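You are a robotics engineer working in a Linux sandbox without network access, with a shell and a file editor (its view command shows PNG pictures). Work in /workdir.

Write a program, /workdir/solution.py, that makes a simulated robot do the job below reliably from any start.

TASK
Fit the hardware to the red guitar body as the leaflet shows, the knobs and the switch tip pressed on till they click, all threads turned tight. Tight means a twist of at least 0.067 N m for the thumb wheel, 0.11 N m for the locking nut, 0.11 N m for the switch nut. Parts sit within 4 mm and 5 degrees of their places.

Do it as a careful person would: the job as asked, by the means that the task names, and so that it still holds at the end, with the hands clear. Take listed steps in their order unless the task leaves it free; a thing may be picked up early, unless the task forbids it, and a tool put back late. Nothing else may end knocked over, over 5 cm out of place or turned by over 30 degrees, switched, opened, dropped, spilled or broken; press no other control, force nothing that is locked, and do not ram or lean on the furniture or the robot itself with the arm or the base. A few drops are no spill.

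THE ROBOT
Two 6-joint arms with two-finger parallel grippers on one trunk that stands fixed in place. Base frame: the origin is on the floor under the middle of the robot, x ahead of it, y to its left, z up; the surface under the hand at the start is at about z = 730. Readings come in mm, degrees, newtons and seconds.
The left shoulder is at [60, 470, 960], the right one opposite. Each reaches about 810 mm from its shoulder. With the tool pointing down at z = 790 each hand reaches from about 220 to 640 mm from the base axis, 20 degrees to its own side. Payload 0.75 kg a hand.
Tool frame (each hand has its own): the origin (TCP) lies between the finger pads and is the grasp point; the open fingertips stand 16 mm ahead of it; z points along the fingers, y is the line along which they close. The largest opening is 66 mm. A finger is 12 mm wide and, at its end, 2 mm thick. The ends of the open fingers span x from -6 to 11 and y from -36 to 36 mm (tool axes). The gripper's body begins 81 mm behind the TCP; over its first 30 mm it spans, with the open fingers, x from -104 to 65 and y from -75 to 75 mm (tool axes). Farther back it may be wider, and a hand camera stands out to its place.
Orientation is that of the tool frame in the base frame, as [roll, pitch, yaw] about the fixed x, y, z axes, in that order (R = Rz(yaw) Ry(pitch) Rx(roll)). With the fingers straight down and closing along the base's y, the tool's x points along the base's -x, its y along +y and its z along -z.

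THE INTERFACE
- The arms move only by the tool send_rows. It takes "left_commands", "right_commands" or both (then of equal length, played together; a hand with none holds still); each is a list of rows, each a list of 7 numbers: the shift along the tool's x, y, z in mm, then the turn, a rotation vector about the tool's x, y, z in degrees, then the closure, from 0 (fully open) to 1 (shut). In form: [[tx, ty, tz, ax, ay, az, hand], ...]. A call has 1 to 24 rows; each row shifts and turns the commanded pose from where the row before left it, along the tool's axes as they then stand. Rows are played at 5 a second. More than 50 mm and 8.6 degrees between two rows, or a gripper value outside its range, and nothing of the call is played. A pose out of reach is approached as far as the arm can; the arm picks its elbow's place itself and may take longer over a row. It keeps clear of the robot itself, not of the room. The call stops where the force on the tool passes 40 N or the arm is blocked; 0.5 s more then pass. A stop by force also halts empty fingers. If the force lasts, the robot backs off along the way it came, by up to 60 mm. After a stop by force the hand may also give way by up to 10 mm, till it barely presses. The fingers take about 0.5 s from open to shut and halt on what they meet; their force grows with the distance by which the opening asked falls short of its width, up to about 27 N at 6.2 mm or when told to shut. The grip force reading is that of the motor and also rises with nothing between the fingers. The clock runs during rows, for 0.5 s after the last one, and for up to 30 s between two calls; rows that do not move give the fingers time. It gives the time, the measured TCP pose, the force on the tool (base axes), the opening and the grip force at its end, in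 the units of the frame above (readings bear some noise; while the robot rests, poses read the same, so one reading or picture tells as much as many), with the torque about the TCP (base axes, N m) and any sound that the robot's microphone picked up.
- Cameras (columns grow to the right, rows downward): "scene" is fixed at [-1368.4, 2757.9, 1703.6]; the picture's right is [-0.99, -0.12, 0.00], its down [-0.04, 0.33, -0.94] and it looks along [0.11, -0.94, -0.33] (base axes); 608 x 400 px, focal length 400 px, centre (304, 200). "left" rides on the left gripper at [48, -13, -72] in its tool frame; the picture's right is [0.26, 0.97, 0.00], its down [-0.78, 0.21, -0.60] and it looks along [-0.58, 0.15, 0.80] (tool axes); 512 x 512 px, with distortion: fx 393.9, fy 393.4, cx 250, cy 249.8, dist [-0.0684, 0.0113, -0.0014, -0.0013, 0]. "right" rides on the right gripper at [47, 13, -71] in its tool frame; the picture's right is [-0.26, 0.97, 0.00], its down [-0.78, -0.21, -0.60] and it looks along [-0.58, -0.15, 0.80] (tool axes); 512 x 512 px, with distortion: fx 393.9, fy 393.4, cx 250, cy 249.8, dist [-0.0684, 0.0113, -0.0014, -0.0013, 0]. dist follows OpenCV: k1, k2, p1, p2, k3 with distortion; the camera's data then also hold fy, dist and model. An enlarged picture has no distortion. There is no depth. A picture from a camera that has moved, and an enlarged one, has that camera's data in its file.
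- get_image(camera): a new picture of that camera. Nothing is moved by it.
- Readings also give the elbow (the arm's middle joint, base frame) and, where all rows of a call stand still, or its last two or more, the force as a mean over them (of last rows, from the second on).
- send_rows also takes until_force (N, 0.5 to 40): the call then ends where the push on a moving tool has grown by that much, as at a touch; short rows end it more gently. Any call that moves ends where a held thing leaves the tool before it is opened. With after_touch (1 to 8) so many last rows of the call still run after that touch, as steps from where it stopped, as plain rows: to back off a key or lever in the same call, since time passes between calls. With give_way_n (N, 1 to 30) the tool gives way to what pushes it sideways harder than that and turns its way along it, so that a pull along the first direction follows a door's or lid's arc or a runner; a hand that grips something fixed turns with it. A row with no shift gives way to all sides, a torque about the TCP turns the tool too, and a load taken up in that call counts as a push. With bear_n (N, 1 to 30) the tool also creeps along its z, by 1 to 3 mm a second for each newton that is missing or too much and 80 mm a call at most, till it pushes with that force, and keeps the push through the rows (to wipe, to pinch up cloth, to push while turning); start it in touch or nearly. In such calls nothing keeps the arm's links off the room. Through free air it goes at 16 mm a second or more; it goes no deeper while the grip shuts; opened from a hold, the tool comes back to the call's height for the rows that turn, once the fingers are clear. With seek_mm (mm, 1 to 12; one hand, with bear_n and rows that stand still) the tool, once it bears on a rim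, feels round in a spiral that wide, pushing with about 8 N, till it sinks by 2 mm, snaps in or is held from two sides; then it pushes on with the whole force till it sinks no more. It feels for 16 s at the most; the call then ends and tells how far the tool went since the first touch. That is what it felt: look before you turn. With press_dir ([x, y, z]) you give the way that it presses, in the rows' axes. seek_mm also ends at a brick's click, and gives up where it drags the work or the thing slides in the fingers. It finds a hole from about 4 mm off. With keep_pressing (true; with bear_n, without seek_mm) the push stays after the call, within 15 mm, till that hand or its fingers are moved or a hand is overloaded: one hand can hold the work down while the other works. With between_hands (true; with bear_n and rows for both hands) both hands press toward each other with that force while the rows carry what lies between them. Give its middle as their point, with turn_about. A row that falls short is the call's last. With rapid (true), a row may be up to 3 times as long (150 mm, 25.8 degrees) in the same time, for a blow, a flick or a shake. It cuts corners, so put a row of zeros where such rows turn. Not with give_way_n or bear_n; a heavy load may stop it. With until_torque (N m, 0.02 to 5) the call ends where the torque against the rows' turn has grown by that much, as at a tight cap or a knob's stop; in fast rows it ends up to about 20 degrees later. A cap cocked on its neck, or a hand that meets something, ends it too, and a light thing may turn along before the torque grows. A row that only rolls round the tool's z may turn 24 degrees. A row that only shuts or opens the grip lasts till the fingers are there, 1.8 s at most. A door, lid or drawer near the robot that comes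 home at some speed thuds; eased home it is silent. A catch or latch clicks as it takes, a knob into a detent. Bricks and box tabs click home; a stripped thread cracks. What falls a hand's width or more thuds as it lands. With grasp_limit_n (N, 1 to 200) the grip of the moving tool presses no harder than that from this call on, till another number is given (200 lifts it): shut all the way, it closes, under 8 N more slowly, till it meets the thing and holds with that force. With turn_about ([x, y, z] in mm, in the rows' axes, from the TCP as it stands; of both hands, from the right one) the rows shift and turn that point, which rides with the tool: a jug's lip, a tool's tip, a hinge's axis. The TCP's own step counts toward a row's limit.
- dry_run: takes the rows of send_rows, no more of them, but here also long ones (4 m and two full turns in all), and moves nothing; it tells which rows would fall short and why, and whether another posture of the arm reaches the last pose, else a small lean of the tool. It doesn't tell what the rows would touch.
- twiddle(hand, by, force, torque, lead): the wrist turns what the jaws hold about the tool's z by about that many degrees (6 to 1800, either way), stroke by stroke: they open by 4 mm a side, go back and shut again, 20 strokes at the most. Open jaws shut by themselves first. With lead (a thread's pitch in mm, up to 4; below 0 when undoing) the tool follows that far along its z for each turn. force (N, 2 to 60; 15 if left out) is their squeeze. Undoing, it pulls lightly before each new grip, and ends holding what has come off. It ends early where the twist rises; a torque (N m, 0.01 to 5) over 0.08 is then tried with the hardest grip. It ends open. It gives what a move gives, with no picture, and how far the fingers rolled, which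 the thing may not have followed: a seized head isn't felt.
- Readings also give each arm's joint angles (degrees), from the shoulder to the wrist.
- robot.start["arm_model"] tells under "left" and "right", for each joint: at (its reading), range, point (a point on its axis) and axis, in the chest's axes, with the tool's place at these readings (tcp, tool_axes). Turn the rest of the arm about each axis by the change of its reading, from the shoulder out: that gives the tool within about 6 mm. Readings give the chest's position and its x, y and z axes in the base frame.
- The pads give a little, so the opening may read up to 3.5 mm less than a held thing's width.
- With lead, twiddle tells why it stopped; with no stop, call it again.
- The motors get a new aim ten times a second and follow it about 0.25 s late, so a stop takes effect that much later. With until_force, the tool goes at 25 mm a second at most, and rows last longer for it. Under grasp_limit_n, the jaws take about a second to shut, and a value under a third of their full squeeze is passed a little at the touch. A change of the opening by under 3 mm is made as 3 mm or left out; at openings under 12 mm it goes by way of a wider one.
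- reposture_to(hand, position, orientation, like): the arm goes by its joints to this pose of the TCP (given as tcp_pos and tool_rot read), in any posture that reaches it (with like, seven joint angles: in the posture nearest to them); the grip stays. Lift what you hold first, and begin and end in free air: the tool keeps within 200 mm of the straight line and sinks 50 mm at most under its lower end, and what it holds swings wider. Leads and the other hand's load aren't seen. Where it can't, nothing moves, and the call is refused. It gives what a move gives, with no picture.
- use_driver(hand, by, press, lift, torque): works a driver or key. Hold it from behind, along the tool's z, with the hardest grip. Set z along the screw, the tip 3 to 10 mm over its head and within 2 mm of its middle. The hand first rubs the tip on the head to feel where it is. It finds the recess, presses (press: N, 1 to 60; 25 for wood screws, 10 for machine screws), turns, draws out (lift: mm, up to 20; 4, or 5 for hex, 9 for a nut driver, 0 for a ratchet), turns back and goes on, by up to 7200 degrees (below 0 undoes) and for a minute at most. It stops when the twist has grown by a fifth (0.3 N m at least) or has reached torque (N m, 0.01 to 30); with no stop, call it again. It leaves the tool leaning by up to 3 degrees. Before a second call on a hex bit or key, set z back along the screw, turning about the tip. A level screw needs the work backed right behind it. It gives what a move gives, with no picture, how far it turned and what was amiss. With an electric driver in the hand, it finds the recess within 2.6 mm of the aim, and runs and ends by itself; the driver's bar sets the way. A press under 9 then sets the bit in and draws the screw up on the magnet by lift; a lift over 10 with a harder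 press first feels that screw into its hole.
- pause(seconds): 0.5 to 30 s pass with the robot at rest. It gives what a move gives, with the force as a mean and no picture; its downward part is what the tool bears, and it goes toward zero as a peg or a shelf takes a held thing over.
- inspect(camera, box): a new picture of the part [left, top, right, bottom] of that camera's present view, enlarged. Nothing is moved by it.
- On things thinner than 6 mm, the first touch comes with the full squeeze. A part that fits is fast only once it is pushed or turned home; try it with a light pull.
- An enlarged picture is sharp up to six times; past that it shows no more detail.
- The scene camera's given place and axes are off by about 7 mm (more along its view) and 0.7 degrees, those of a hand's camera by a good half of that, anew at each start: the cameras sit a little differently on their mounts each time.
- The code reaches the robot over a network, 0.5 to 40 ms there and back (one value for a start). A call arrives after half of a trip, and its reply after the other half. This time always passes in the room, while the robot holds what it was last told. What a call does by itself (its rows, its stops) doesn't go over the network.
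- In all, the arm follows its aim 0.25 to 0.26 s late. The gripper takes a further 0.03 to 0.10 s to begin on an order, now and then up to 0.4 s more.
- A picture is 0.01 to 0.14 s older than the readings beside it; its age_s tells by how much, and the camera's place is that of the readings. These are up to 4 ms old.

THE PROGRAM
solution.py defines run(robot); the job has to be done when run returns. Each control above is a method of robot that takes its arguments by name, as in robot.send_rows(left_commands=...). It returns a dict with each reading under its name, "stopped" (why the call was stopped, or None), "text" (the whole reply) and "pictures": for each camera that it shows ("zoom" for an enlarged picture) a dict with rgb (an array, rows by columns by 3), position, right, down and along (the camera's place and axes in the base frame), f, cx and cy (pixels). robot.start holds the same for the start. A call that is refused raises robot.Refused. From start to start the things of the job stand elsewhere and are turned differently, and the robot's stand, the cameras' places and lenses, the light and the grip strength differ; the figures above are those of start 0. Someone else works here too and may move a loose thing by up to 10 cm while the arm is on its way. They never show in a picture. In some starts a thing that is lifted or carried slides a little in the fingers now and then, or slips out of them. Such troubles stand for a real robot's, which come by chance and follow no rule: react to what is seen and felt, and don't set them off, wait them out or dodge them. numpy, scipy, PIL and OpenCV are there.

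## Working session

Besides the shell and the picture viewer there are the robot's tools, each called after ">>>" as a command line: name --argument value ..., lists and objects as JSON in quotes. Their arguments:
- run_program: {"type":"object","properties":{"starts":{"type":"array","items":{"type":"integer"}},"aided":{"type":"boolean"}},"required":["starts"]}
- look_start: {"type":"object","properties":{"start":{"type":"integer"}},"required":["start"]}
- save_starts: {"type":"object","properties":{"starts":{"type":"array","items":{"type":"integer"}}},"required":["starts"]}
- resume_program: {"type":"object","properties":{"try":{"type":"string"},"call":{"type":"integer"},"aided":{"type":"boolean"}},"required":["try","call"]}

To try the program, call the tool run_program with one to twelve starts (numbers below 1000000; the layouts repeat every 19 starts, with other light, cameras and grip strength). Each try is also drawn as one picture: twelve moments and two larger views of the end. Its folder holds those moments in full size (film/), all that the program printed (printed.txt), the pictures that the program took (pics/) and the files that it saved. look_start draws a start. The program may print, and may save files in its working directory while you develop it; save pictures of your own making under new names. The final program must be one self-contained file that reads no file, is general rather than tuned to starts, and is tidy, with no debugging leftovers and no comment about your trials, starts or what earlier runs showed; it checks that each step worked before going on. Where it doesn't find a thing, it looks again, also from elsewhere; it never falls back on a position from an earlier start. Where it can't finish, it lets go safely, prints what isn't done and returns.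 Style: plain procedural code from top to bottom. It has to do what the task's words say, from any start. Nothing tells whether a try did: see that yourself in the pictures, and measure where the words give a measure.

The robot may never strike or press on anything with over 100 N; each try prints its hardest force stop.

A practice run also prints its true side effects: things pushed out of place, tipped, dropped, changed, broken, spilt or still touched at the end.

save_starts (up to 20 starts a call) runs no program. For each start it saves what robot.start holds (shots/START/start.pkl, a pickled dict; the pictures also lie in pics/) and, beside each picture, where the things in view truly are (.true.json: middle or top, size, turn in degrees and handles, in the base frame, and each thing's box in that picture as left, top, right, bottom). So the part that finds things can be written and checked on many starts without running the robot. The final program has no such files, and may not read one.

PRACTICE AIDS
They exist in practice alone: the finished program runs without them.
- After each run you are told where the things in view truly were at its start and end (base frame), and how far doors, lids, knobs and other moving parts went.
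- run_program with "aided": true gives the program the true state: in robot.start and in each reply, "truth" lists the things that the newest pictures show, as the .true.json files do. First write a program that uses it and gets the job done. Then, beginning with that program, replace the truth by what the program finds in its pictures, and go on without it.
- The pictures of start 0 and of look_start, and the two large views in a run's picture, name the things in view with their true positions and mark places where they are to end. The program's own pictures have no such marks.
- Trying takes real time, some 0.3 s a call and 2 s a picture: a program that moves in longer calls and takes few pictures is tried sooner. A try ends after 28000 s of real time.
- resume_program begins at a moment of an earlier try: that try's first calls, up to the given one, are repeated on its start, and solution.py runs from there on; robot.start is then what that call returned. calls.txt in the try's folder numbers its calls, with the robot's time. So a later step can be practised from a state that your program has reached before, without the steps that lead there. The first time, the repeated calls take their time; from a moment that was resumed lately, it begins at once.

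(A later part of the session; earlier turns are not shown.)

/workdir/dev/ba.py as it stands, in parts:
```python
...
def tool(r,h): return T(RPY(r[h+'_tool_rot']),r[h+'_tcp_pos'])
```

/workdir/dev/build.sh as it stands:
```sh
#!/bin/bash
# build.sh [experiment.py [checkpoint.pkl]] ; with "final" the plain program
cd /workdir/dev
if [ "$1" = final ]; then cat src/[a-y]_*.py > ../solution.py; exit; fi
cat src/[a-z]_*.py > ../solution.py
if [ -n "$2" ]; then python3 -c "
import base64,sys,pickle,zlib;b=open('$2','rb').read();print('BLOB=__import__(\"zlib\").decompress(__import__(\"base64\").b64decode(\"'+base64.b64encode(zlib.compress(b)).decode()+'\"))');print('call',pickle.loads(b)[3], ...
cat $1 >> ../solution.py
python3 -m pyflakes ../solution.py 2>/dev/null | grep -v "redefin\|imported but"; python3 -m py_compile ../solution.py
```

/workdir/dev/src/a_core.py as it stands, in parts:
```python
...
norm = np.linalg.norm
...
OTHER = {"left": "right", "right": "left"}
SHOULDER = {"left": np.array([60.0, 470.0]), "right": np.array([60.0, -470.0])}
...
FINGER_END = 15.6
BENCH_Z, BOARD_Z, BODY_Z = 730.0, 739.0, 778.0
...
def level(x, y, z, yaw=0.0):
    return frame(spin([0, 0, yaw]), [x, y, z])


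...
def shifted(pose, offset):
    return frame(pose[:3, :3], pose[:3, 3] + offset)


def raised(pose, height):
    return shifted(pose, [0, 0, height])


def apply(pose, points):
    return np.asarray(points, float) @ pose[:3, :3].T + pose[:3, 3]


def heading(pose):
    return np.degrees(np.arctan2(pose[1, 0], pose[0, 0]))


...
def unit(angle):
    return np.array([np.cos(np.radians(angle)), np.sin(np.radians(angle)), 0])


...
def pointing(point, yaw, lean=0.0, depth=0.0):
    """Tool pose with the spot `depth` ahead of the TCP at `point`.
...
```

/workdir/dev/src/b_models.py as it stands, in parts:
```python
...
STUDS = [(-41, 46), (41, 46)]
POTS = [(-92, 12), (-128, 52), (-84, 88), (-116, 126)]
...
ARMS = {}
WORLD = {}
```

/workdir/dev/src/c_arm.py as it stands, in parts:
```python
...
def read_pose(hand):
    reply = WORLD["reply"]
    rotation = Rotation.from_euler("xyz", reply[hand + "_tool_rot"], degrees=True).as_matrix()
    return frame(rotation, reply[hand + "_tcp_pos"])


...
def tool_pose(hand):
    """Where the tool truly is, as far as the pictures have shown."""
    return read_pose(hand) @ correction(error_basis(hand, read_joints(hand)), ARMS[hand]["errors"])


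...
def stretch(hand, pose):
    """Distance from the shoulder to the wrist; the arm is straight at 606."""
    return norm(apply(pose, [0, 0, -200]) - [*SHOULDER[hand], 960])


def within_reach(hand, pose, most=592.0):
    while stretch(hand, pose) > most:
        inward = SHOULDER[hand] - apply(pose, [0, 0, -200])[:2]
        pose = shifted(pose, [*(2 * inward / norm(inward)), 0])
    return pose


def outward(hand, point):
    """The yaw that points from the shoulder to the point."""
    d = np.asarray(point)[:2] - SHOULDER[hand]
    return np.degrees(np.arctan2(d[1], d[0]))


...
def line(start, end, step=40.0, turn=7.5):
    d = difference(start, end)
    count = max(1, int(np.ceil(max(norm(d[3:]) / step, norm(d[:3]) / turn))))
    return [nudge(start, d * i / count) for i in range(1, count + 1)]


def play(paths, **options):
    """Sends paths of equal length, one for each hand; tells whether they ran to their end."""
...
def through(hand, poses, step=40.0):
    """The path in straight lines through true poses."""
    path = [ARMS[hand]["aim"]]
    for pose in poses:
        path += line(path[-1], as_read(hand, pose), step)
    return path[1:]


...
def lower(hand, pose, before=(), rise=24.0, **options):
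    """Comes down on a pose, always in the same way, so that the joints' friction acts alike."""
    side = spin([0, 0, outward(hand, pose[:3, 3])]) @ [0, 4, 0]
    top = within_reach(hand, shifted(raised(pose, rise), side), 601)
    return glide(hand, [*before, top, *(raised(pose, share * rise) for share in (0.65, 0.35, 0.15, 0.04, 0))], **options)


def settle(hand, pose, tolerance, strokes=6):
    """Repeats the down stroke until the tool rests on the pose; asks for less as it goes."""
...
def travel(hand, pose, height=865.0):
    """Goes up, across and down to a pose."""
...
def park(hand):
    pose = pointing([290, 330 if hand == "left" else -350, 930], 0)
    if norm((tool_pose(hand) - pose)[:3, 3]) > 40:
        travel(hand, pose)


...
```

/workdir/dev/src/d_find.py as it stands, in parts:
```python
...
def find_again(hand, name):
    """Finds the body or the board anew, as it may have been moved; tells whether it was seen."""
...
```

```bash
cd /workdir/dev; cat > src/e_body.py <<'EOF'


# ------------------------------------------------------------------ drawing the body within reach

def hook(hand, point, yaw):
    """The pose and lean with which the shut fingers pull at a point, leaning no more than the reach asks."""
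    lean = -8
    while lean < 46 and stretch(hand, pointing(point, yaw, lean, FINGER_END)) > 585:
        lean += 1
    return pointing(point, yaw, lean, FINGER_END) @ level(-8.3, 0, 0), lean


def pull_body(hand, goal):
    """Hooks the fingers into the bridge cavity and slides the body toward the goal.

    The arm gives way under the body's friction, sideways most of all, so the aim leads the tool.
    """
    body, arm = WORLD["body"], ARMS[hand]
    start, end = (apply(pose, [-43, -35, -9.5]) for pose in (body["pose"], goal))
    back, yaw = unit(heading(body["pose"])), heading(body["pose"]) + 12
    entry = hook(hand, start + 9 * back, yaw)[0]
    park(OTHER[hand])
    arm["opening"] = 0
    travel(hand, raised(entry, 45))
    settle(hand, raised(entry, 16), 2.0)
    lower(hand, entry, rise=16)
    count, lead = max(int(norm(end - start) / 25) + 1, 4), np.zeros(3)
    for i in range(count + 1):
        pose, lean = hook(hand, start + (end - start) * i / count, yaw)
        side = unit(outward(hand, pose[:3, 3]) + 90)
        give = 2.6e-4 * norm(pose[:2, 3] - SHOULDER[hand]) ** 2 * ((end - start) @ side) / norm(end - start) * side
        give[2] = -0.45 * (lean + 8)
        ahead = (lead + give) * min(1, 62 / norm(lead + give)) * (i > 0)
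        if not play({hand: through(hand, [shifted(pose, ahead)], 7)}):
            break
        lead += 0.5 * (pose - tool_pose(hand))[:3, 3] * (i > 0)
    body["pose"] = shifted(goal, (tool_pose(hand) - hook(hand, end, yaw)[0])[:3, 3])
    clear = shifted(read_pose(hand), 8 * back + [0, 0, 4])
    play({hand: line(arm["aim"], clear, 20) + line(clear, within_reach(hand, raised(clear, 80), 600), 20)})


def draw_body_near():
    """Slides the body to where the right hand stands upright over every thread; tells whether it is there.

    The first pull keeps to the middle, so that the long horn stays clear of the parts board.
    """
    body = WORLD["body"]
    body["tilt"] = 1.5
    for attempt in range(7):
        farthest = max(stretch("right", pointing(apply(body["pose"], [*spot, 30]), 0)) for spot in STUDS + POTS)
        if farthest < 589 + attempt:
            return True
        pull_body("right", level(445, 0, BODY_Z) if body["pose"][0, 3] > 500 else level(332, -37, BODY_Z, 5))
        if not find_again("right", "body"):
            break
    return False
EOF
sed -i '/^STATION = /d' src/a_core.py
echo > x0.py; ./build.sh x0.py; df -h /workdir | tail -1
```

```text
/dev/vda        252G  2.4G   79G   3% /
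```

>>> run_program --starts '[4,5,7,8,9,10,13,16]' --aided true

```text
start 4: the program ran to its end; ended at 228 s after 121 calls; force stops 0; side effects: none; picture: runs/044_start4/film.png
truly, at the start (base frame, mm): open-coil pickup middle [418.0, 263.0, 742.0], turned -75.0 degrees; pickup ring middle [621.0, -431.0, 749.0], turned -114.0 degrees; covered pickup middle [460.0, 329.0, 742.0], turned -87.0 degrees; pickup ring middle [581.0, -523.0, 749.0], turned -114.0 degrees; guitar bridge middle [719.0, 266.0, 736.0], turned -71.0 degrees; tailpiece middle [606.0, 302.0, 737.0], turned -98.0 degrees; switch washer middle [546.0, -377.0, 748.0], turned -114.0 degrees; locking nut middle [452.0, -443.0, 746.0], turned -114.0 degrees; thumb wheel middle [475.0, -391.0, 749.0], turned -114.0 degrees; locking nut middle [430.0, -494.0, 746.0], turned -114.0 degrees; volume knob middle [442.0, -316.0, 747.0], turned -114.0 degrees; volume knob middle [397.0, -419.0, 747.0], turned -114.0 degrees; tone knob middle [420.0, -367.0, 747.0], turned -114.0 degrees; tone knob middle [375.0, -470.0, 747.0], turned -114.0 degrees; switch nut middle [518.0, -441.0, 751.0], turned -114.0 degrees; switch tip middle [492.0, -501.0, 749.0], turned -114.0 degrees
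truly, at the end (base frame, mm): open-coil pickup middle [418.0, 263.0, 742.0], turned -75.0 degrees; pickup ring middle [621.0, -431.0, 749.0], turned -114.0 degrees; covered pickup middle [460.0, 329.0, 742.0], turned -87.0 degrees; pickup ring middle [581.0, -523.0, 749.0], turned -114.0 degrees; switch washer middle [546.0, -377.0, 748.0], turned -114.0 degrees; thumb wheel middle [497.0, -340.0, 749.0], turned -114.0 degrees; locking nut middle [452.0, -443.0, 746.0], turned -114.0 degrees; thumb wheel middle [475.0, -391.0, 749.0], turned -114.0 degrees; locking nut middle [430.0, -494.0, 746.0], turned -114.0 degrees; volume knob middle [442.0, -316.0, 747.0], turned -114.0 degrees; volume knob middle [397.0, -419.0, 747.0], turned -114.0 degrees; tone knob middle [420.0, -367.0, 747.0], turned -114.0 degrees; tone knob middle [375.0, -470.0, 747.0], turned -114.0 degrees; switch nut middle [518.0, -441.0, 751.0], turned -114.0 degrees; switch tip middle [492.0, -501.0, 749.0], turned -114.0 degrees; valve middle [453.0, 475.0, 779.0], turned -90.0 degrees
The body and the parts board could not be found and brought within reach.
Not done: thumb wheel, thumb wheel, bridge, tailpiece, locking nut, locking nut, open-coil pickup, covered pickup, switch washer, pickup ring, pickup ring, switch nut, volume knob, volume knob, tone knob, tone knob, switch tip

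start 5: the program ran to its end; ended at 232 s after 121 calls; force stops 0; side effects: none; picture: runs/044_start5/film.png
truly, at the start (base frame, mm): open-coil pickup middle [412.0, 260.0, 742.0], turned -89.0 degrees; pickup ring middle [603.0, -355.0, 749.0], turned -95.0 degrees; covered pickup middle [499.0, 361.0, 742.0], turned -88.0 degrees; pickup ring middle [594.0, -455.0, 749.0], turned -95.0 degrees; guitar bridge middle [676.0, 246.0, 736.0], turned -94.0 degrees; tailpiece middle [705.0, 339.0, 737.0], turned -115.0 degrees; thumb wheel middle [456.0, -309.0, 749.0], turned -95.0 degrees; locking nut middle [447.0, -420.0, 746.0], turned -95.0 degrees; thumb wheel middle [451.0, -364.0, 749.0], turned -95.0 degrees; locking nut middle [442.0, -476.0, 746.0], turned -95.0 degrees; volume knob middle [396.0, -304.0, 747.0], turned -95.0 degrees; volume knob middle [387.0, -415.0, 747.0], turned -95.0 degrees; tone knob middle [392.0, -359.0, 747.0], turned -95.0 degrees; tone knob middle [382.0, -471.0, 747.0], turned -95.0 degrees; switch nut middle [509.0, -397.0, 751.0], turned -95.0 degrees; switch tip middle [504.0, -462.0, 749.0], turned -95.0 degrees
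truly, at the end (base frame, mm): open-coil pickup middle [412.0, 260.0, 742.0], turned -89.0 degrees; pickup ring middle [594.0, -364.0, 749.0], turned -90.0 degrees; covered pickup middle [499.0, 361.0, 742.0], turned -88.0 degrees; pickup ring middle [593.0, -463.0, 749.0], turned -90.0 degrees; tailpiece middle [705.0, 339.0, 737.0], turned -115.0 degrees; switch washer middle [505.0, -342.0, 748.0], turned -91.0 degrees; thumb wheel middle [444.0, -329.0, 749.0], turned -90.0 degrees; locking nut middle [444.0, -440.0, 746.0], turned -90.0 degrees; thumb wheel middle [444.0, -385.0, 749.0], turned -90.0 degrees; locking nut middle [443.0, -496.0, 746.0], turned -90.0 degrees; volume knob middle [385.0, -328.0, 747.0], turned -90.0 degrees; volume knob middle [384.0, -439.0, 747.0], turned -90.0 degrees; tone knob middle [384.0, -383.0, 747.0], turned -90.0 degrees; switch nut middle [504.0, -413.0, 751.0], turned -90.0 degrees; switch tip middle [503.0, -478.0, 749.0], turned -90.0 degrees; valve middle [453.0, 475.0, 779.0], turned -90.0 degrees
The body and the parts board could not be found and brought within reach.
Not done: thumb wheel, thumb wheel, bridge, tailpiece, locking nut, locking nut, open-coil pickup, covered pickup, switch washer, pickup ring, pickup ring, switch nut, volume knob, volume knob, tone knob, tone knob, switch tip

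start 7: the program ran to its end; ended at 230 s after 121 calls; force stops 0; side effects: none; picture: runs/044_start7/film.png
truly, at the start (base frame, mm): open-coil pickup middle [415.0, 256.0, 742.0], turned -75.0 degrees; pickup ring middle [642.0, -364.0, 749.0], turned -81.0 degrees; covered pickup middle [390.0, 346.0, 742.0], turned -59.0 degrees; pickup ring middle [658.0, -462.0, 749.0], turned -81.0 degrees; guitar bridge middle [522.0, 258.0, 736.0], turned -66.0 degrees; tailpiece middle [715.0, 299.0, 737.0], turned -101.0 degrees; switch washer middle [550.0, -359.0, 748.0], turned -81.0 degrees; thumb wheel middle [488.0, -355.0, 749.0], turned -81.0 degrees; locking nut middle [507.0, -465.0, 746.0], turned -81.0 degrees; thumb wheel middle [497.0, -410.0, 749.0], turned -81.0 degrees; locking nut middle [516.0, -520.0, 746.0], turned -81.0 degrees; volume knob middle [429.0, -365.0, 747.0], turned -81.0 degrees; volume knob middle [447.0, -475.0, 747.0], turned -81.0 degrees; tone knob middle [438.0, -420.0, 747.0], turned -81.0 degrees; switch nut middle [561.0, -428.0, 751.0], turned -81.0 degrees; switch tip middle [572.0, -492.0, 749.0], turned -81.0 degrees
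truly, at the end (base frame, mm): open-coil pickup middle [415.0, 256.0, 742.0], turned -75.0 degrees; pickup ring middle [642.0, -364.0, 749.0], turned -81.0 degrees; covered pickup middle [390.0, 346.0, 742.0], turned -59.0 degrees; pickup ring middle [658.0, -462.0, 749.0], turned -81.0 degrees; switch washer middle [550.0, -359.0, 748.0], turned -81.0 degrees; thumb wheel middle [488.0, -355.0, 749.0], turned -81.0 degrees; locking nut middle [507.0, -465.0, 746.0], turned -81.0 degrees; thumb wheel middle [497.0, -410.0, 749.0], turned -81.0 degrees; locking nut middle [516.0, -520.0, 746.0], turned -81.0 degrees; volume knob middle [429.0, -365.0, 747.0], turned -81.0 degrees; volume knob middle [447.0, -475.0, 747.0], turned -81.0 degrees; tone knob middle [438.0, -420.0, 747.0], turned -81.0 degrees; switch nut middle [561.0, -428.0, 751.0], turned -81.0 degrees; switch tip middle [572.0, -492.0, 749.0], turned -81.0 degrees; valve middle [453.0, 475.0, 779.0], turned -90.0 degrees; valve holder middle [453.0, 475.0, 739.0], turned -90.0 degrees
The body and the parts board could not be found and brought within reach.
Not done: thumb wheel, thumb wheel, bridge, tailpiece, locking nut, locking nut, open-coil pickup, covered pickup, switch washer, pickup ring, pickup ring, switch nut, volume knob, volume knob, tone knob, tone knob, switch tip

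start 8: the program ran to its end; ended at 233 s after 121 calls; force stops 0; side effects: none; picture: runs/044_start8/film.png
truly, at the start (base frame, mm): open-coil pickup middle [498.0, 273.0, 742.0], turned -93.0 degrees; pickup ring middle [663.0, -393.0, 749.0], turned -99.0 degrees; pickup ring middle [648.0, -492.0, 749.0], turned -99.0 degrees; tailpiece middle [597.0, 335.0, 737.0], turned -84.0 degrees; switch washer middle [577.0, -359.0, 748.0], turned -99.0 degrees; thumb wheel middle [520.0, -336.0, 749.0], turned -99.0 degrees; locking nut middle [503.0, -447.0, 746.0], turned -99.0 degrees; thumb wheel middle [512.0, -391.0, 749.0], turned -99.0 degrees; locking nut middle [494.0, -502.0, 746.0], turned -99.0 degrees; volume knob middle [461.0, -327.0, 747.0], turned -99.0 degrees; volume knob middle [444.0, -437.0, 747.0], turned -99.0 degrees; tone knob middle [452.0, -382.0, 747.0], turned -99.0 degrees; tone knob middle [435.0, -493.0, 747.0], turned -99.0 degrees; switch nut middle [567.0, -428.0, 751.0], turned -99.0 degrees; switch tip middle [557.0, -493.0, 749.0], turned -99.0 degrees; guitar body middle [557.0, -30.0, 770.0], turned -90.0 degrees
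truly, at the end (base frame, mm): open-coil pickup middle [498.0, 273.0, 742.0], turned -93.0 degrees; pickup ring middle [663.0, -393.0, 749.0], turned -99.0 degrees; pickup ring middle [648.0, -492.0, 749.0], turned -99.0 degrees; switch washer middle [577.0, -359.0, 748.0], turned -99.0 degrees; thumb wheel middle [520.0, -336.0, 749.0], turned -99.0 degrees; locking nut middle [503.0, -447.0, 746.0], turned -99.0 degrees; thumb wheel middle [512.0, -391.0, 749.0], turned -99.0 degrees; locking nut middle [494.0, -502.0, 746.0], turned -99.0 degrees; volume knob middle [461.0, -327.0, 747.0], turned -99.0 degrees; volume knob middle [444.0, -437.0, 747.0], turned -99.0 degrees; tone knob middle [452.0, -382.0, 747.0], turned -99.0 degrees; tone knob middle [435.0, -493.0, 747.0], turned -99.0 degrees; switch nut middle [567.0, -428.0, 751.0], turned -99.0 degrees; switch tip middle [557.0, -493.0, 749.0], turned -99.0 degrees; valve middle [453.0, 475.0, 779.0], turned -90.0 degrees; valve holder middle [453.0, 475.0, 739.0], turned -90.0 degrees
The body and the parts board could not be found and brought within reach.
Not done: thumb wheel, thumb wheel, bridge, tailpiece, locking nut, locking nut, open-coil pickup, covered pickup, switch washer, pickup ring, pickup ring, switch nut, volume knob, volume knob, tone knob, tone knob, switch tip

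start 9: the program ran to its end; ended at 1112 s after 685 calls; force stops 0; side effects: none; picture: runs/044_start9/film.png
truly, at the start (base frame, mm): open-coil pickup middle [501.0, 291.0, 742.0], turned -77.0 degrees; pickup ring middle [582.0, -377.0, 749.0], turned -82.0 degrees; covered pickup middle [378.0, 318.0, 742.0], turned -96.0 degrees; pickup ring middle [596.0, -476.0, 749.0], turned -82.0 degrees; guitar bridge middle [596.0, 237.0, 736.0], turned -94.0 degrees; tailpiece middle [581.0, 348.0, 737.0], turned -89.0 degrees; switch washer middle [490.0, -370.0, 748.0], turned -82.0 degrees; thumb wheel middle [428.0, -365.0, 749.0], turned -82.0 degrees; locking nut middle [445.0, -476.0, 746.0], turned -82.0 degrees; thumb wheel middle [437.0, -420.0, 749.0], turned -82.0 degrees; locking nut middle [453.0, -531.0, 746.0], turned -82.0 degrees; volume knob middle [369.0, -374.0, 747.0], turned -82.0 degrees; volume knob middle [385.0, -484.0, 747.0], turned -82.0 degrees; tone knob middle [377.0, -429.0, 747.0], turned -82.0 degrees; tone knob middle [393.0, -540.0, 747.0], turned -82.0 degrees; switch nut middle [500.0, -440.0, 751.0], turned -82.0 degrees
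truly, at the end (base frame, mm): open-coil pickup middle [334.0, 93.0, 790.0], turned -43.0 degrees; pickup ring middle [582.0, -377.0, 749.0], turned -82.0 degrees; covered pickup middle [378.0, 318.0, 742.0], turned -96.0 degrees; pickup ring middle [596.0, -476.0, 749.0], turned -82.0 degrees; tailpiece middle [332.0, 18.0, 789.0], turned -90.0 degrees; switch washer middle [490.0, -370.0, 748.0], turned -82.0 degrees; locking nut middle [374.0, 19.0, 800.0], turned -38.0 degrees; volume knob middle [369.0, -374.0, 747.0], turned -82.0 degrees; tone knob middle [377.0, -429.0, 747.0], turned -82.0 degrees; switch nut middle [500.0, -440.0, 751.0], turned -82.0 degrees; switch tip middle [509.0, -504.0, 749.0], turned -82.0 degrees; valve middle [453.0, 475.0, 779.0], turned -90.0 degrees; valve holder middle [453.0, 475.0, 739.0], turned -90.0 degrees; parts board middle [500.0, -440.0, 740.0], turned -82.0 degrees; guitar body middle [334.0, -64.0, 769.0], turned -89.0 degrees; scrap tray middle [583.0, 460.0, 746.0], turned -90.0 degrees
Not done: open-coil pickup, covered pickup, switch washer, pickup ring, pickup ring, switch nut, volume knob, volume knob, tone knob, tone knob, switch tip

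start 10: the program ran to its end; ended at 231 s after 121 calls; force stops 0; side effects: none; picture: runs/044_start10/film.png
truly, at the start (base frame, mm): open-coil pickup middle [502.0, 289.0, 742.0], turned -89.0 degrees; pickup ring middle [575.0, -371.0, 749.0], turned -98.0 degrees; covered pickup middle [469.0, 348.0, 742.0], turned -88.0 degrees; pickup ring middle [561.0, -470.0, 749.0], turned -98.0 degrees; guitar bridge middle [617.0, 255.0, 736.0], turned -84.0 degrees; switch washer middle [489.0, -338.0, 748.0], turned -98.0 degrees; thumb wheel middle [431.0, -316.0, 749.0], turned -98.0 degrees; locking nut middle [416.0, -427.0, 746.0], turned -98.0 degrees; thumb wheel middle [424.0, -371.0, 749.0], turned -98.0 degrees; locking nut middle [408.0, -482.0, 746.0], turned -98.0 degrees; volume knob middle [372.0, -307.0, 747.0], turned -98.0 degrees; volume knob middle [356.0, -418.0, 747.0], turned -98.0 degrees; tone knob middle [364.0, -363.0, 747.0], turned -98.0 degrees; tone knob middle [348.0, -474.0, 747.0], turned -98.0 degrees; switch nut middle [479.0, -407.0, 751.0], turned -98.0 degrees; switch tip middle [470.0, -472.0, 749.0], turned -98.0 degrees
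truly, at the end (base frame, mm): open-coil pickup middle [502.0, 289.0, 742.0], turned -89.0 degrees; pickup ring middle [570.0, -375.0, 749.0], turned -95.0 degrees; covered pickup middle [469.0, 348.0, 742.0], turned -88.0 degrees; pickup ring middle [560.0, -475.0, 749.0], turned -96.0 degrees; switch washer middle [482.0, -346.0, 748.0], turned -96.0 degrees; thumb wheel middle [424.0, -327.0, 749.0], turned -96.0 degrees; locking nut middle [413.0, -438.0, 746.0], turned -96.0 degrees; thumb wheel middle [418.0, -383.0, 749.0], turned -96.0 degrees; locking nut middle [408.0, -494.0, 746.0], turned -95.0 degrees; volume knob middle [364.0, -321.0, 747.0], turned -96.0 degrees; volume knob middle [353.0, -432.0, 747.0], turned -96.0 degrees; tone knob middle [359.0, -377.0, 747.0], turned -95.0 degrees; tone knob middle [348.0, -489.0, 747.0], turned -95.0 degrees; switch nut middle [475.0, -416.0, 751.0], turned -96.0 degrees; switch tip middle [469.0, -481.0, 749.0], turned -95.0 degrees; valve middle [453.0, 475.0, 779.0], turned -90.0 degrees
The body and the parts board could not be found and brought within reach.
Not done: thumb wheel, thumb wheel, bridge, tailpiece, locking nut, locking nut, open-coil pickup, covered pickup, switch washer, pickup ring, pickup ring, switch nut, volume knob, volume knob, tone knob, tone knob, switch tip

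start 13: the program ran to its end; ended at 971 s after 602 calls; force stops 4, the hardest at 40 N; side effects: none; picture: runs/044_start13/film.png
truly, at the start (base frame, mm): open-coil pickup middle [466.0, 252.0, 742.0], turned -96.0 degrees; pickup ring middle [615.0, -369.0, 749.0], turned -81.0 degrees; covered pickup middle [408.0, 334.0, 742.0], turned -103.0 degrees; pickup ring middle [630.0, -467.0, 749.0], turned -81.0 degrees; guitar bridge middle [655.0, 259.0, 736.0], turned -80.0 degrees; tailpiece middle [574.0, 332.0, 737.0], turned -118.0 degrees; switch washer middle [523.0, -363.0, 748.0], turned -81.0 degrees; thumb wheel middle [461.0, -359.0, 749.0], turned -81.0 degrees; locking nut middle [479.0, -469.0, 746.0], turned -81.0 degrees; thumb wheel middle [470.0, -414.0, 749.0], turned -81.0 degrees; locking nut middle [488.0, -525.0, 746.0], turned -81.0 degrees; volume knob middle [402.0, -368.0, 747.0], turned -81.0 degrees; volume knob middle [420.0, -479.0, 747.0], turned -81.0 degrees; tone knob middle [411.0, -424.0, 747.0], turned -81.0 degrees; tone knob middle [428.0, -534.0, 747.0], turned -81.0 degrees; switch nut middle [534.0, -432.0, 751.0], turned -81.0 degrees
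truly, at the end (base frame, mm): open-coil pickup middle [466.0, 252.0, 742.0], turned -96.0 degrees; pickup ring middle [613.0, -361.0, 749.0], turned -80.0 degrees; covered pickup middle [408.0, 334.0, 742.0], turned -103.0 degrees; pickup ring middle [630.0, -458.0, 749.0], turned -80.0 degrees; guitar bridge middle [337.0, -38.0, 794.0], turned -92.0 degrees; tailpiece middle [340.0, 7.0, 789.0], turned -93.0 degrees; switch washer middle [521.0, -355.0, 748.0], turned -80.0 degrees; thumb wheel middle [374.0, -40.0, 786.0], turned -43.0 degrees; locking nut middle [391.0, -43.0, 787.0], turned -87.0 degrees; thumb wheel middle [300.0, -37.0, 785.0], turned -26.0 degrees; locking nut middle [487.0, -518.0, 746.0], turned -80.0 degrees; volume knob middle [400.0, -362.0, 747.0], turned -80.0 degrees; volume knob middle [419.0, -473.0, 747.0], turned -80.0 degrees; tone knob middle [410.0, -418.0, 747.0], turned -81.0 degrees; tone knob middle [428.0, -528.0, 747.0], turned -80.0 degrees; switch nut middle [532.0, -425.0, 751.0], turned -80.0 degrees
Not done: locking nut, locking nut, open-coil pickup, covered pickup, switch washer, pickup ring, pickup ring, switch nut, volume knob, volume knob, tone knob, tone knob, switch tip

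start 16: the program ran to its end; ended at 240 s after 123 calls; force stops 0; side effects: none; picture: runs/044_start16/film.png
truly, at the start (base frame, mm): open-coil pickup middle [381.0, 250.0, 742.0], turned -97.0 degrees; pickup ring middle [544.0, -401.0, 749.0], turned -107.0 degrees; covered pickup middle [374.0, 339.0, 742.0], turned -90.0 degrees; pickup ring middle [514.0, -496.0, 749.0], turned -107.0 degrees; tailpiece middle [728.0, 233.0, 737.0], turned -89.0 degrees; switch washer middle [464.0, -355.0, 748.0], turned -107.0 degrees; thumb wheel middle [411.0, -324.0, 749.0], turned -107.0 degrees; locking nut middle [378.0, -431.0, 746.0], turned -107.0 degrees; thumb wheel middle [394.0, -377.0, 749.0], turned -107.0 degrees; locking nut middle [361.0, -484.0, 746.0], turned -107.0 degrees; volume knob middle [353.0, -306.0, 747.0], turned -107.0 degrees; volume knob middle [320.0, -413.0, 747.0], turned -107.0 degrees; tone knob middle [337.0, -360.0, 747.0], turned -107.0 degrees; tone knob middle [304.0, -467.0, 747.0], turned -107.0 degrees; switch nut middle [443.0, -422.0, 751.0], turned -107.0 degrees; parts board middle [443.0, -422.0, 740.0], turned -107.0 degrees
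truly, at the end (base frame, mm): open-coil pickup middle [381.0, 250.0, 742.0], turned -97.0 degrees; pickup ring middle [542.0, -402.0, 749.0], turned -106.0 degrees; covered pickup middle [374.0, 339.0, 742.0], turned -90.0 degrees; pickup ring middle [514.0, -498.0, 749.0], turned -106.0 degrees; tailpiece middle [728.0, 233.0, 737.0], turned -89.0 degrees; switch washer middle [462.0, -357.0, 748.0], turned -107.0 degrees; thumb wheel middle [408.0, -327.0, 749.0], turned -107.0 degrees; locking nut middle [376.0, -434.0, 746.0], turned -107.0 degrees; thumb wheel middle [392.0, -380.0, 749.0], turned -107.0 degrees; locking nut middle [360.0, -488.0, 746.0], turned -106.0 degrees; volume knob middle [351.0, -309.0, 747.0], turned -107.0 degrees; volume knob middle [319.0, -417.0, 747.0], turned -107.0 degrees; tone knob middle [335.0, -363.0, 747.0], turned -107.0 degrees; tone knob middle [303.0, -471.0, 747.0], turned -107.0 degrees; switch nut middle [442.0, -424.0, 751.0], turned -106.0 degrees; switch tip middle [423.0, -487.0, 749.0], turned -106.0 degrees
The body and the parts board could not be found and brought within reach.
Not done: thumb wheel, thumb wheel, bridge, tailpiece, locking nut, locking nut, open-coil pickup, covered pickup, switch washer, pickup ring, pickup ring, switch nut, volume knob, volume knob, tone knob, tone knob, switch tip
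```

```bash
cd /workdir/runs; for s in 4 5 7 8 9 10 13 16; do echo -n "$s: "; grep -A1 "= find_again right body" 044_start$s/dev.txt | grep "^    " | head -4 | awk '{printf "(%s %s %s) ", $1,$2,$4}'; echo; done; sed -n '/= survey body/,$p' 044_start7/dev.txt | grep -v "^    f\|^  T\|get_image" | cut -c1-110 | sed -n 15,40p
```

```text
4: ([471.57 -5.43 ]) ([333.87 -19.93 -2.0) ([333.68 -20.36 -1.9) ([333.5 -20.27 ]) 
5: ([463.5 -6.45 -5.6) ([346.65 -28.41 ]) ([346.63 -28.68 -15.7) ([346.57 -29.25 -15.5) 
7: ([476.09 -6.56 -5.0) ([341.71 -34.57 -13.3) ([341.69 -34.6 -13.3) ([341.73 -34.77 -13.3) 
8: ([464.23 -5.82 -4.9) ([357.6 -28.78 -19.4) ([356.2 -31.29 -18.7) ([355.77 -31.96 -18.6) 
9: ([461.14 -3.37 -3.3) ([331.67 -22.5 2.0) 
10: ([473.42 -4.1 -4.4) ([343.22 -29.06 -11.7) ([343.25 -29.62 -11.7) ([343.39 -29.78 ]) 
13: ([466.18 -5.9 -4.4) ([333.46 -35.87 ]) 
16: ([462.41 -7.96 -4.4) ([335.63 -35.74 -9.2) ([335.76 -35.42 -9.3) ([335.71 -35.52 -9.2) 
= find_again right body -> True calls 50-52 t=101 cpu 0.6
       [476.09  -6.56 779.65] -5.0 [ 0.18 -0.42] 3
#53 105s   r [446.6, -35.9, 832.1] F[-2.8, -2.8, 2.7] Mz0.02 o0.0/22.1  
#54 107s   r [448.2, -34.0, 807.3] F[2.2, 1.4, 3.3] Mz0.04 o0.0/21.8  
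#55 109s   r [445.1, -36.0, 785.9] F[-11.4, -10.5, 1.4] Mz-0.02 o0.0/22.9  
#56 110s   r [441.3, -36.1, 785.0] F[1.7, 1.5, -0.9] Mz0.0 o0.0/22.1  
#57 112s   r [428.9, -41.3, 785.5] F[23.9, 12.9, -5.1] Mz-0.01 o0.0/22.0  
#58 114s   r [403.3, -49.2, 787.7] F[24.0, 10.5, -1.5] Mz-0.01 o0.0/22.4  
#59 115s   r [375.4, -51.4, 787.6] F[21.4, 7.1, -2.0] Mz0.01 o0.0/21.3  
#60 117s   r [344.2, -54.9, 787.6] F[20.8, 8.8, -0.2] Mz0.03 o0.0/21.6  
#61 118s   r [318.0, -60.3, 787.8] F[17.0, 10.2, -1.4] Mz0.02 o0.0/22.2  
#62 119s   r [299.1, -65.7, 788.6] F[20.5, 13.5, -1.5] Mz0.02 o0.0/21.6  
#63 122s   r [305.7, -72.7, 860.0] F[-0.4, 0.9, -4.7] Mz-0.04 o0.0/22.4  
#64 126s   r [246.8, -129.1, 955.0] F[0.7, 1.8, 3.4] Mz0.0 o66.0/0.1  
= find_again right body -> True calls 63-65 t=126 cpu 0.7
       [341.71 -34.57 780.21] -13.3 [-0.88 -0.57] 4
#66 130s   r [310.7, -59.1, 832.0] F[0.6, 1.5, 3.2] Mz0.06 o0.0/22.4  
#67 133s   r [310.2, -59.7, 801.9] F[-0.1, 0.6, 2.0] Mz0.04 o0.0/21.9  
#68 135s   r [310.5, -58.5, 788.4] F[1.3, 1.6, 2.9] Mz0.02 o0.0/21.5  
#69 136s   r [303.5, -59.6, 783.9] F[5.5, 6.7, -0.8] Mz0.05 o0.0/21.5  
#70 137s   r [321.2, -72.9, 783.8] F[0.8, 5.4, -2.3] Mz-0.06 o0.0/21.8  
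#71 138s   r [320.8, -76.5, 783.9] F[6.0, 8.3, -0.7] Mz0.02 o0.0/22.2  
#72 139s   r [312.1, -78.2, 783.8] F[6.2, 8.4, -2.6] Mz0.08 o0.0/21.8  
#73 140s   r [305.8, -78.2, 783.6] F[6.4, 7.7, -4.5] Mz0.07 o0.0/22.5  
#74 141s   r [310.7, -85.7, 854.5] F[0.4, 0.2, -3.5] Mz-0.04 o0.0/21.5  
#75 146s   r [251.2, -141.6, 946.8] F[0.2, 1.2, 3.9] Mz0.06 o66.0/0.1  
```

```bash
cd /workdir/runs; for s in 9 13; do echo "--- $s"; sed -n '/= draw_body_near/,$p' 044_start$s/dev.txt | grep "^=\|^!" | grep -v "checkpoint\|run_down.*True\|pull_tight.*True\|fasten.*True\|install.*True" | cut -c1-200 | sed 's/ cpu .*//; s/(the readings are from.*//'; done
```

```text
--- 9
= draw_body_near -> True calls 39-65 t=126
= pick right thumb wheel -> True calls 65-76 t=142
= seat right thumb wheel -> True calls 76-91 t=161
= in_place right thumb wheel -> True calls 132-134 t=230
= pick right thumb wheel -> True calls 134-144 t=243
= seat right thumb wheel -> True calls 144-159 t=263
= in_place right thumb wheel -> True calls 204-206 t=340
= find_part bridge -> True calls 206-209 t=348
= pick left bridge -> True calls 209-219 t=360
= put_down left bridge -> True calls 219-230 t=375
= pick right bridge -> True calls 231-243 t=396
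= seat right bridge -> True calls 243-257 t=414
= in_place right bridge -> True calls 260-262 t=422
= find_part tailpiece -> True calls 262-265 t=430
= pick left tailpiece -> True calls 265-278 t=448
= put_down left tailpiece -> True calls 278-288 t=463
= pick right tailpiece -> True calls 289-299 t=480
!305 490s   r [335.8, 17.9, 827.4] F[-1.1, -2.5, -0.5] Mz0.04 o0.0/19.1 stopped in row 7 (right hand): the held thing left the tool; the commanded pose is now the measured one 
= seat right tailpiece -> False calls 299-305 t=490
= find_part tailpiece -> True calls 305-307 t=494
= pick right tailpiece -> False calls 307-312 t=504
= find_part tailpiece -> True calls 312-314 t=508
= pick right tailpiece -> False calls 314-325 t=528
= find_part tailpiece -> True calls 325-327 t=532
= pick right tailpiece -> True calls 327-337 t=545
= seat right tailpiece -> True calls 337-359 t=571
= in_place right tailpiece -> True calls 362-364 t=579
= pick right locking nut -> True calls 364-374 t=592
= find_again left body -> True calls 376-379 t=606
= seat right locking nut -> True calls 374-392 t=632
= in_place right locking nut -> True calls 483-485 t=781
= pick right locking nut -> True calls 485-498 t=801
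= seat right locking nut -> True calls 498-512 t=824
= in_place right locking nut -> True calls 598-600 t=962
= find_part open-coil pickup -> True calls 600-603 t=969
= pick left open-coil pickup -> True calls 603-614 t=984
= put_down left open-coil pickup -> True calls 614-622 t=996
= pick right open-coil pickup -> False calls 623-628 t=1009
= find_part open-coil pickup -> True calls 628-630 t=1013
= pick right open-coil pickup -> False calls 630-635 t=1022
= find_part open-coil pickup -> True calls 635-637 t=1025
= pick right open-coil pickup -> False calls 637-642 t=1034
= find_part open-coil pickup -> True calls 642-644 t=1037
= pick right open-coil pickup -> False calls 644-649 t=1046
= find_part open-coil pickup -> True calls 649-651 t=1050
= pick right open-coil pickup -> False calls 651-656 t=1058
= find_part open-coil pickup -> True calls 656-658 t=1062
= pick right open-coil pickup -> False calls 658-663 t=1070
= find_part open-coil pickup -> True calls 663-665 t=1074
= pick right open-coil pickup -> False calls 665-670 t=1083
= find_part open-coil pickup -> True calls 670-672 t=1086
= pick right open-coil pickup -> False calls 672-677 t=1095
= find_part open-coil pickup -> True calls 677-679 t=1098
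= pick right open-coil pickup -> False calls 679-684 t=1107
= install open-coil pickup -> False calls 600-684 t=1107
--- 13
= draw_body_near -> True calls 39-65 t=125
= pick right thumb wheel -> True calls 65-77 t=142
= seat right thumb wheel -> True calls 77-93 t=164
= in_place right thumb wheel -> True calls 138-140 t=233
= pick right thumb wheel -> True calls 140-151 t=248
= seat right thumb wheel -> True calls 151-165 t=267
= in_place right thumb wheel -> True calls 213-215 t=343
= find_part bridge -> True calls 215-218 t=351
= pick left bridge -> True calls 218-229 t=365
= put_down left bridge -> True calls 229-238 t=378
= pick left bridge -> True calls 238-250 t=394
= put_down left bridge -> True calls 250-260 t=409
= pick right bridge -> True calls 261-275 t=434
= seat right bridge -> True calls 275-292 t=459
= in_place right bridge -> True calls 295-297 t=467
= find_part tailpiece -> True calls 297-300 t=475
= pick left tailpiece -> True calls 300-311 t=488
= put_down left tailpiece -> True calls 311-320 t=502
= pick right tailpiece -> True calls 321-332 t=521
= seat right tailpiece -> True calls 332-348 t=540
= in_place right tailpiece -> True calls 351-353 t=548
= pick right locking nut -> False calls 353-358 t=558
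= find_again right board -> True calls 358-360 t=561
= find_part locking nut -> True calls 360-362 t=566
!369 580s   r [551.1, -470.9, 775.1] F[-4.0, 0.2, 4.9] Mz-0.05 o38.9/0.0 stopped in row 8 (right hand): the force on the tool passed its limit at 40 N 
!371 582s   r [555.4, -471.3, 775.2] F[2.0, -0.4, 4.4] Mz-0.02 o38.9/0.0 stopped in row 8 (right hand): the force on the tool passed its limit at 40 N 
= pick right locking nut -> False calls 362-377 t=588
= find_part locking nut -> True calls 377-379 t=591
= pick right locking nut -> False calls 379-391 t=607
= find_part locking nut -> True calls 391-393 t=610
= pick right locking nut -> True calls 393-405 t=626
= find_again left body -> True calls 407-410 t=640
!421 661s   r [378.9, 12.4, 824.4] F[-4.2, -5.1, -0.3] Mz-0.01 o15.9/23.7 stopped in row 2 (right hand): the force on the tool passed its limit at 40 N 
= seat right locking nut -> False calls 405-490 t=770
= find_again left body -> True calls 492-495 t=782
= find_again left body -> True calls 498-501 t=800
!503 809s   r [342.9, 76.2, 827.5] F[-2.0, -3.7, 2.0] Mz0.0 o15.9/23.2  {'right hand out of reach, approached as far as the arm can': 'row 15 (row 15: joint 2 at its end (1 is at the shoulder); short 
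= put_down right locking nut -> True calls 490-516 t=823
= pick right locking nut -> True calls 516-528 t=838
= seat right locking nut -> True calls 528-549 t=868
= run_down right locking nut -> False calls 549-564 t=894
= fasten right locking nut -> False calls 549-567 t=898
= in_place right locking nut -> False calls 567-576 t=918
= find_part locking nut -> True calls 576-582 t=930
!589 944s   r [391.4, -36.8, 814.7] F[-1.3, -1.6, 3.5] Mz0.07 o38.9/0.1 stopped in row 8 (right hand): the force on the tool passed its limit at 40 N 
= pick right locking nut -> False calls 582-591 t=947
= find_part locking nut -> False calls 591-601 t=967
= install locking nut -> False calls 353-601 t=967
```

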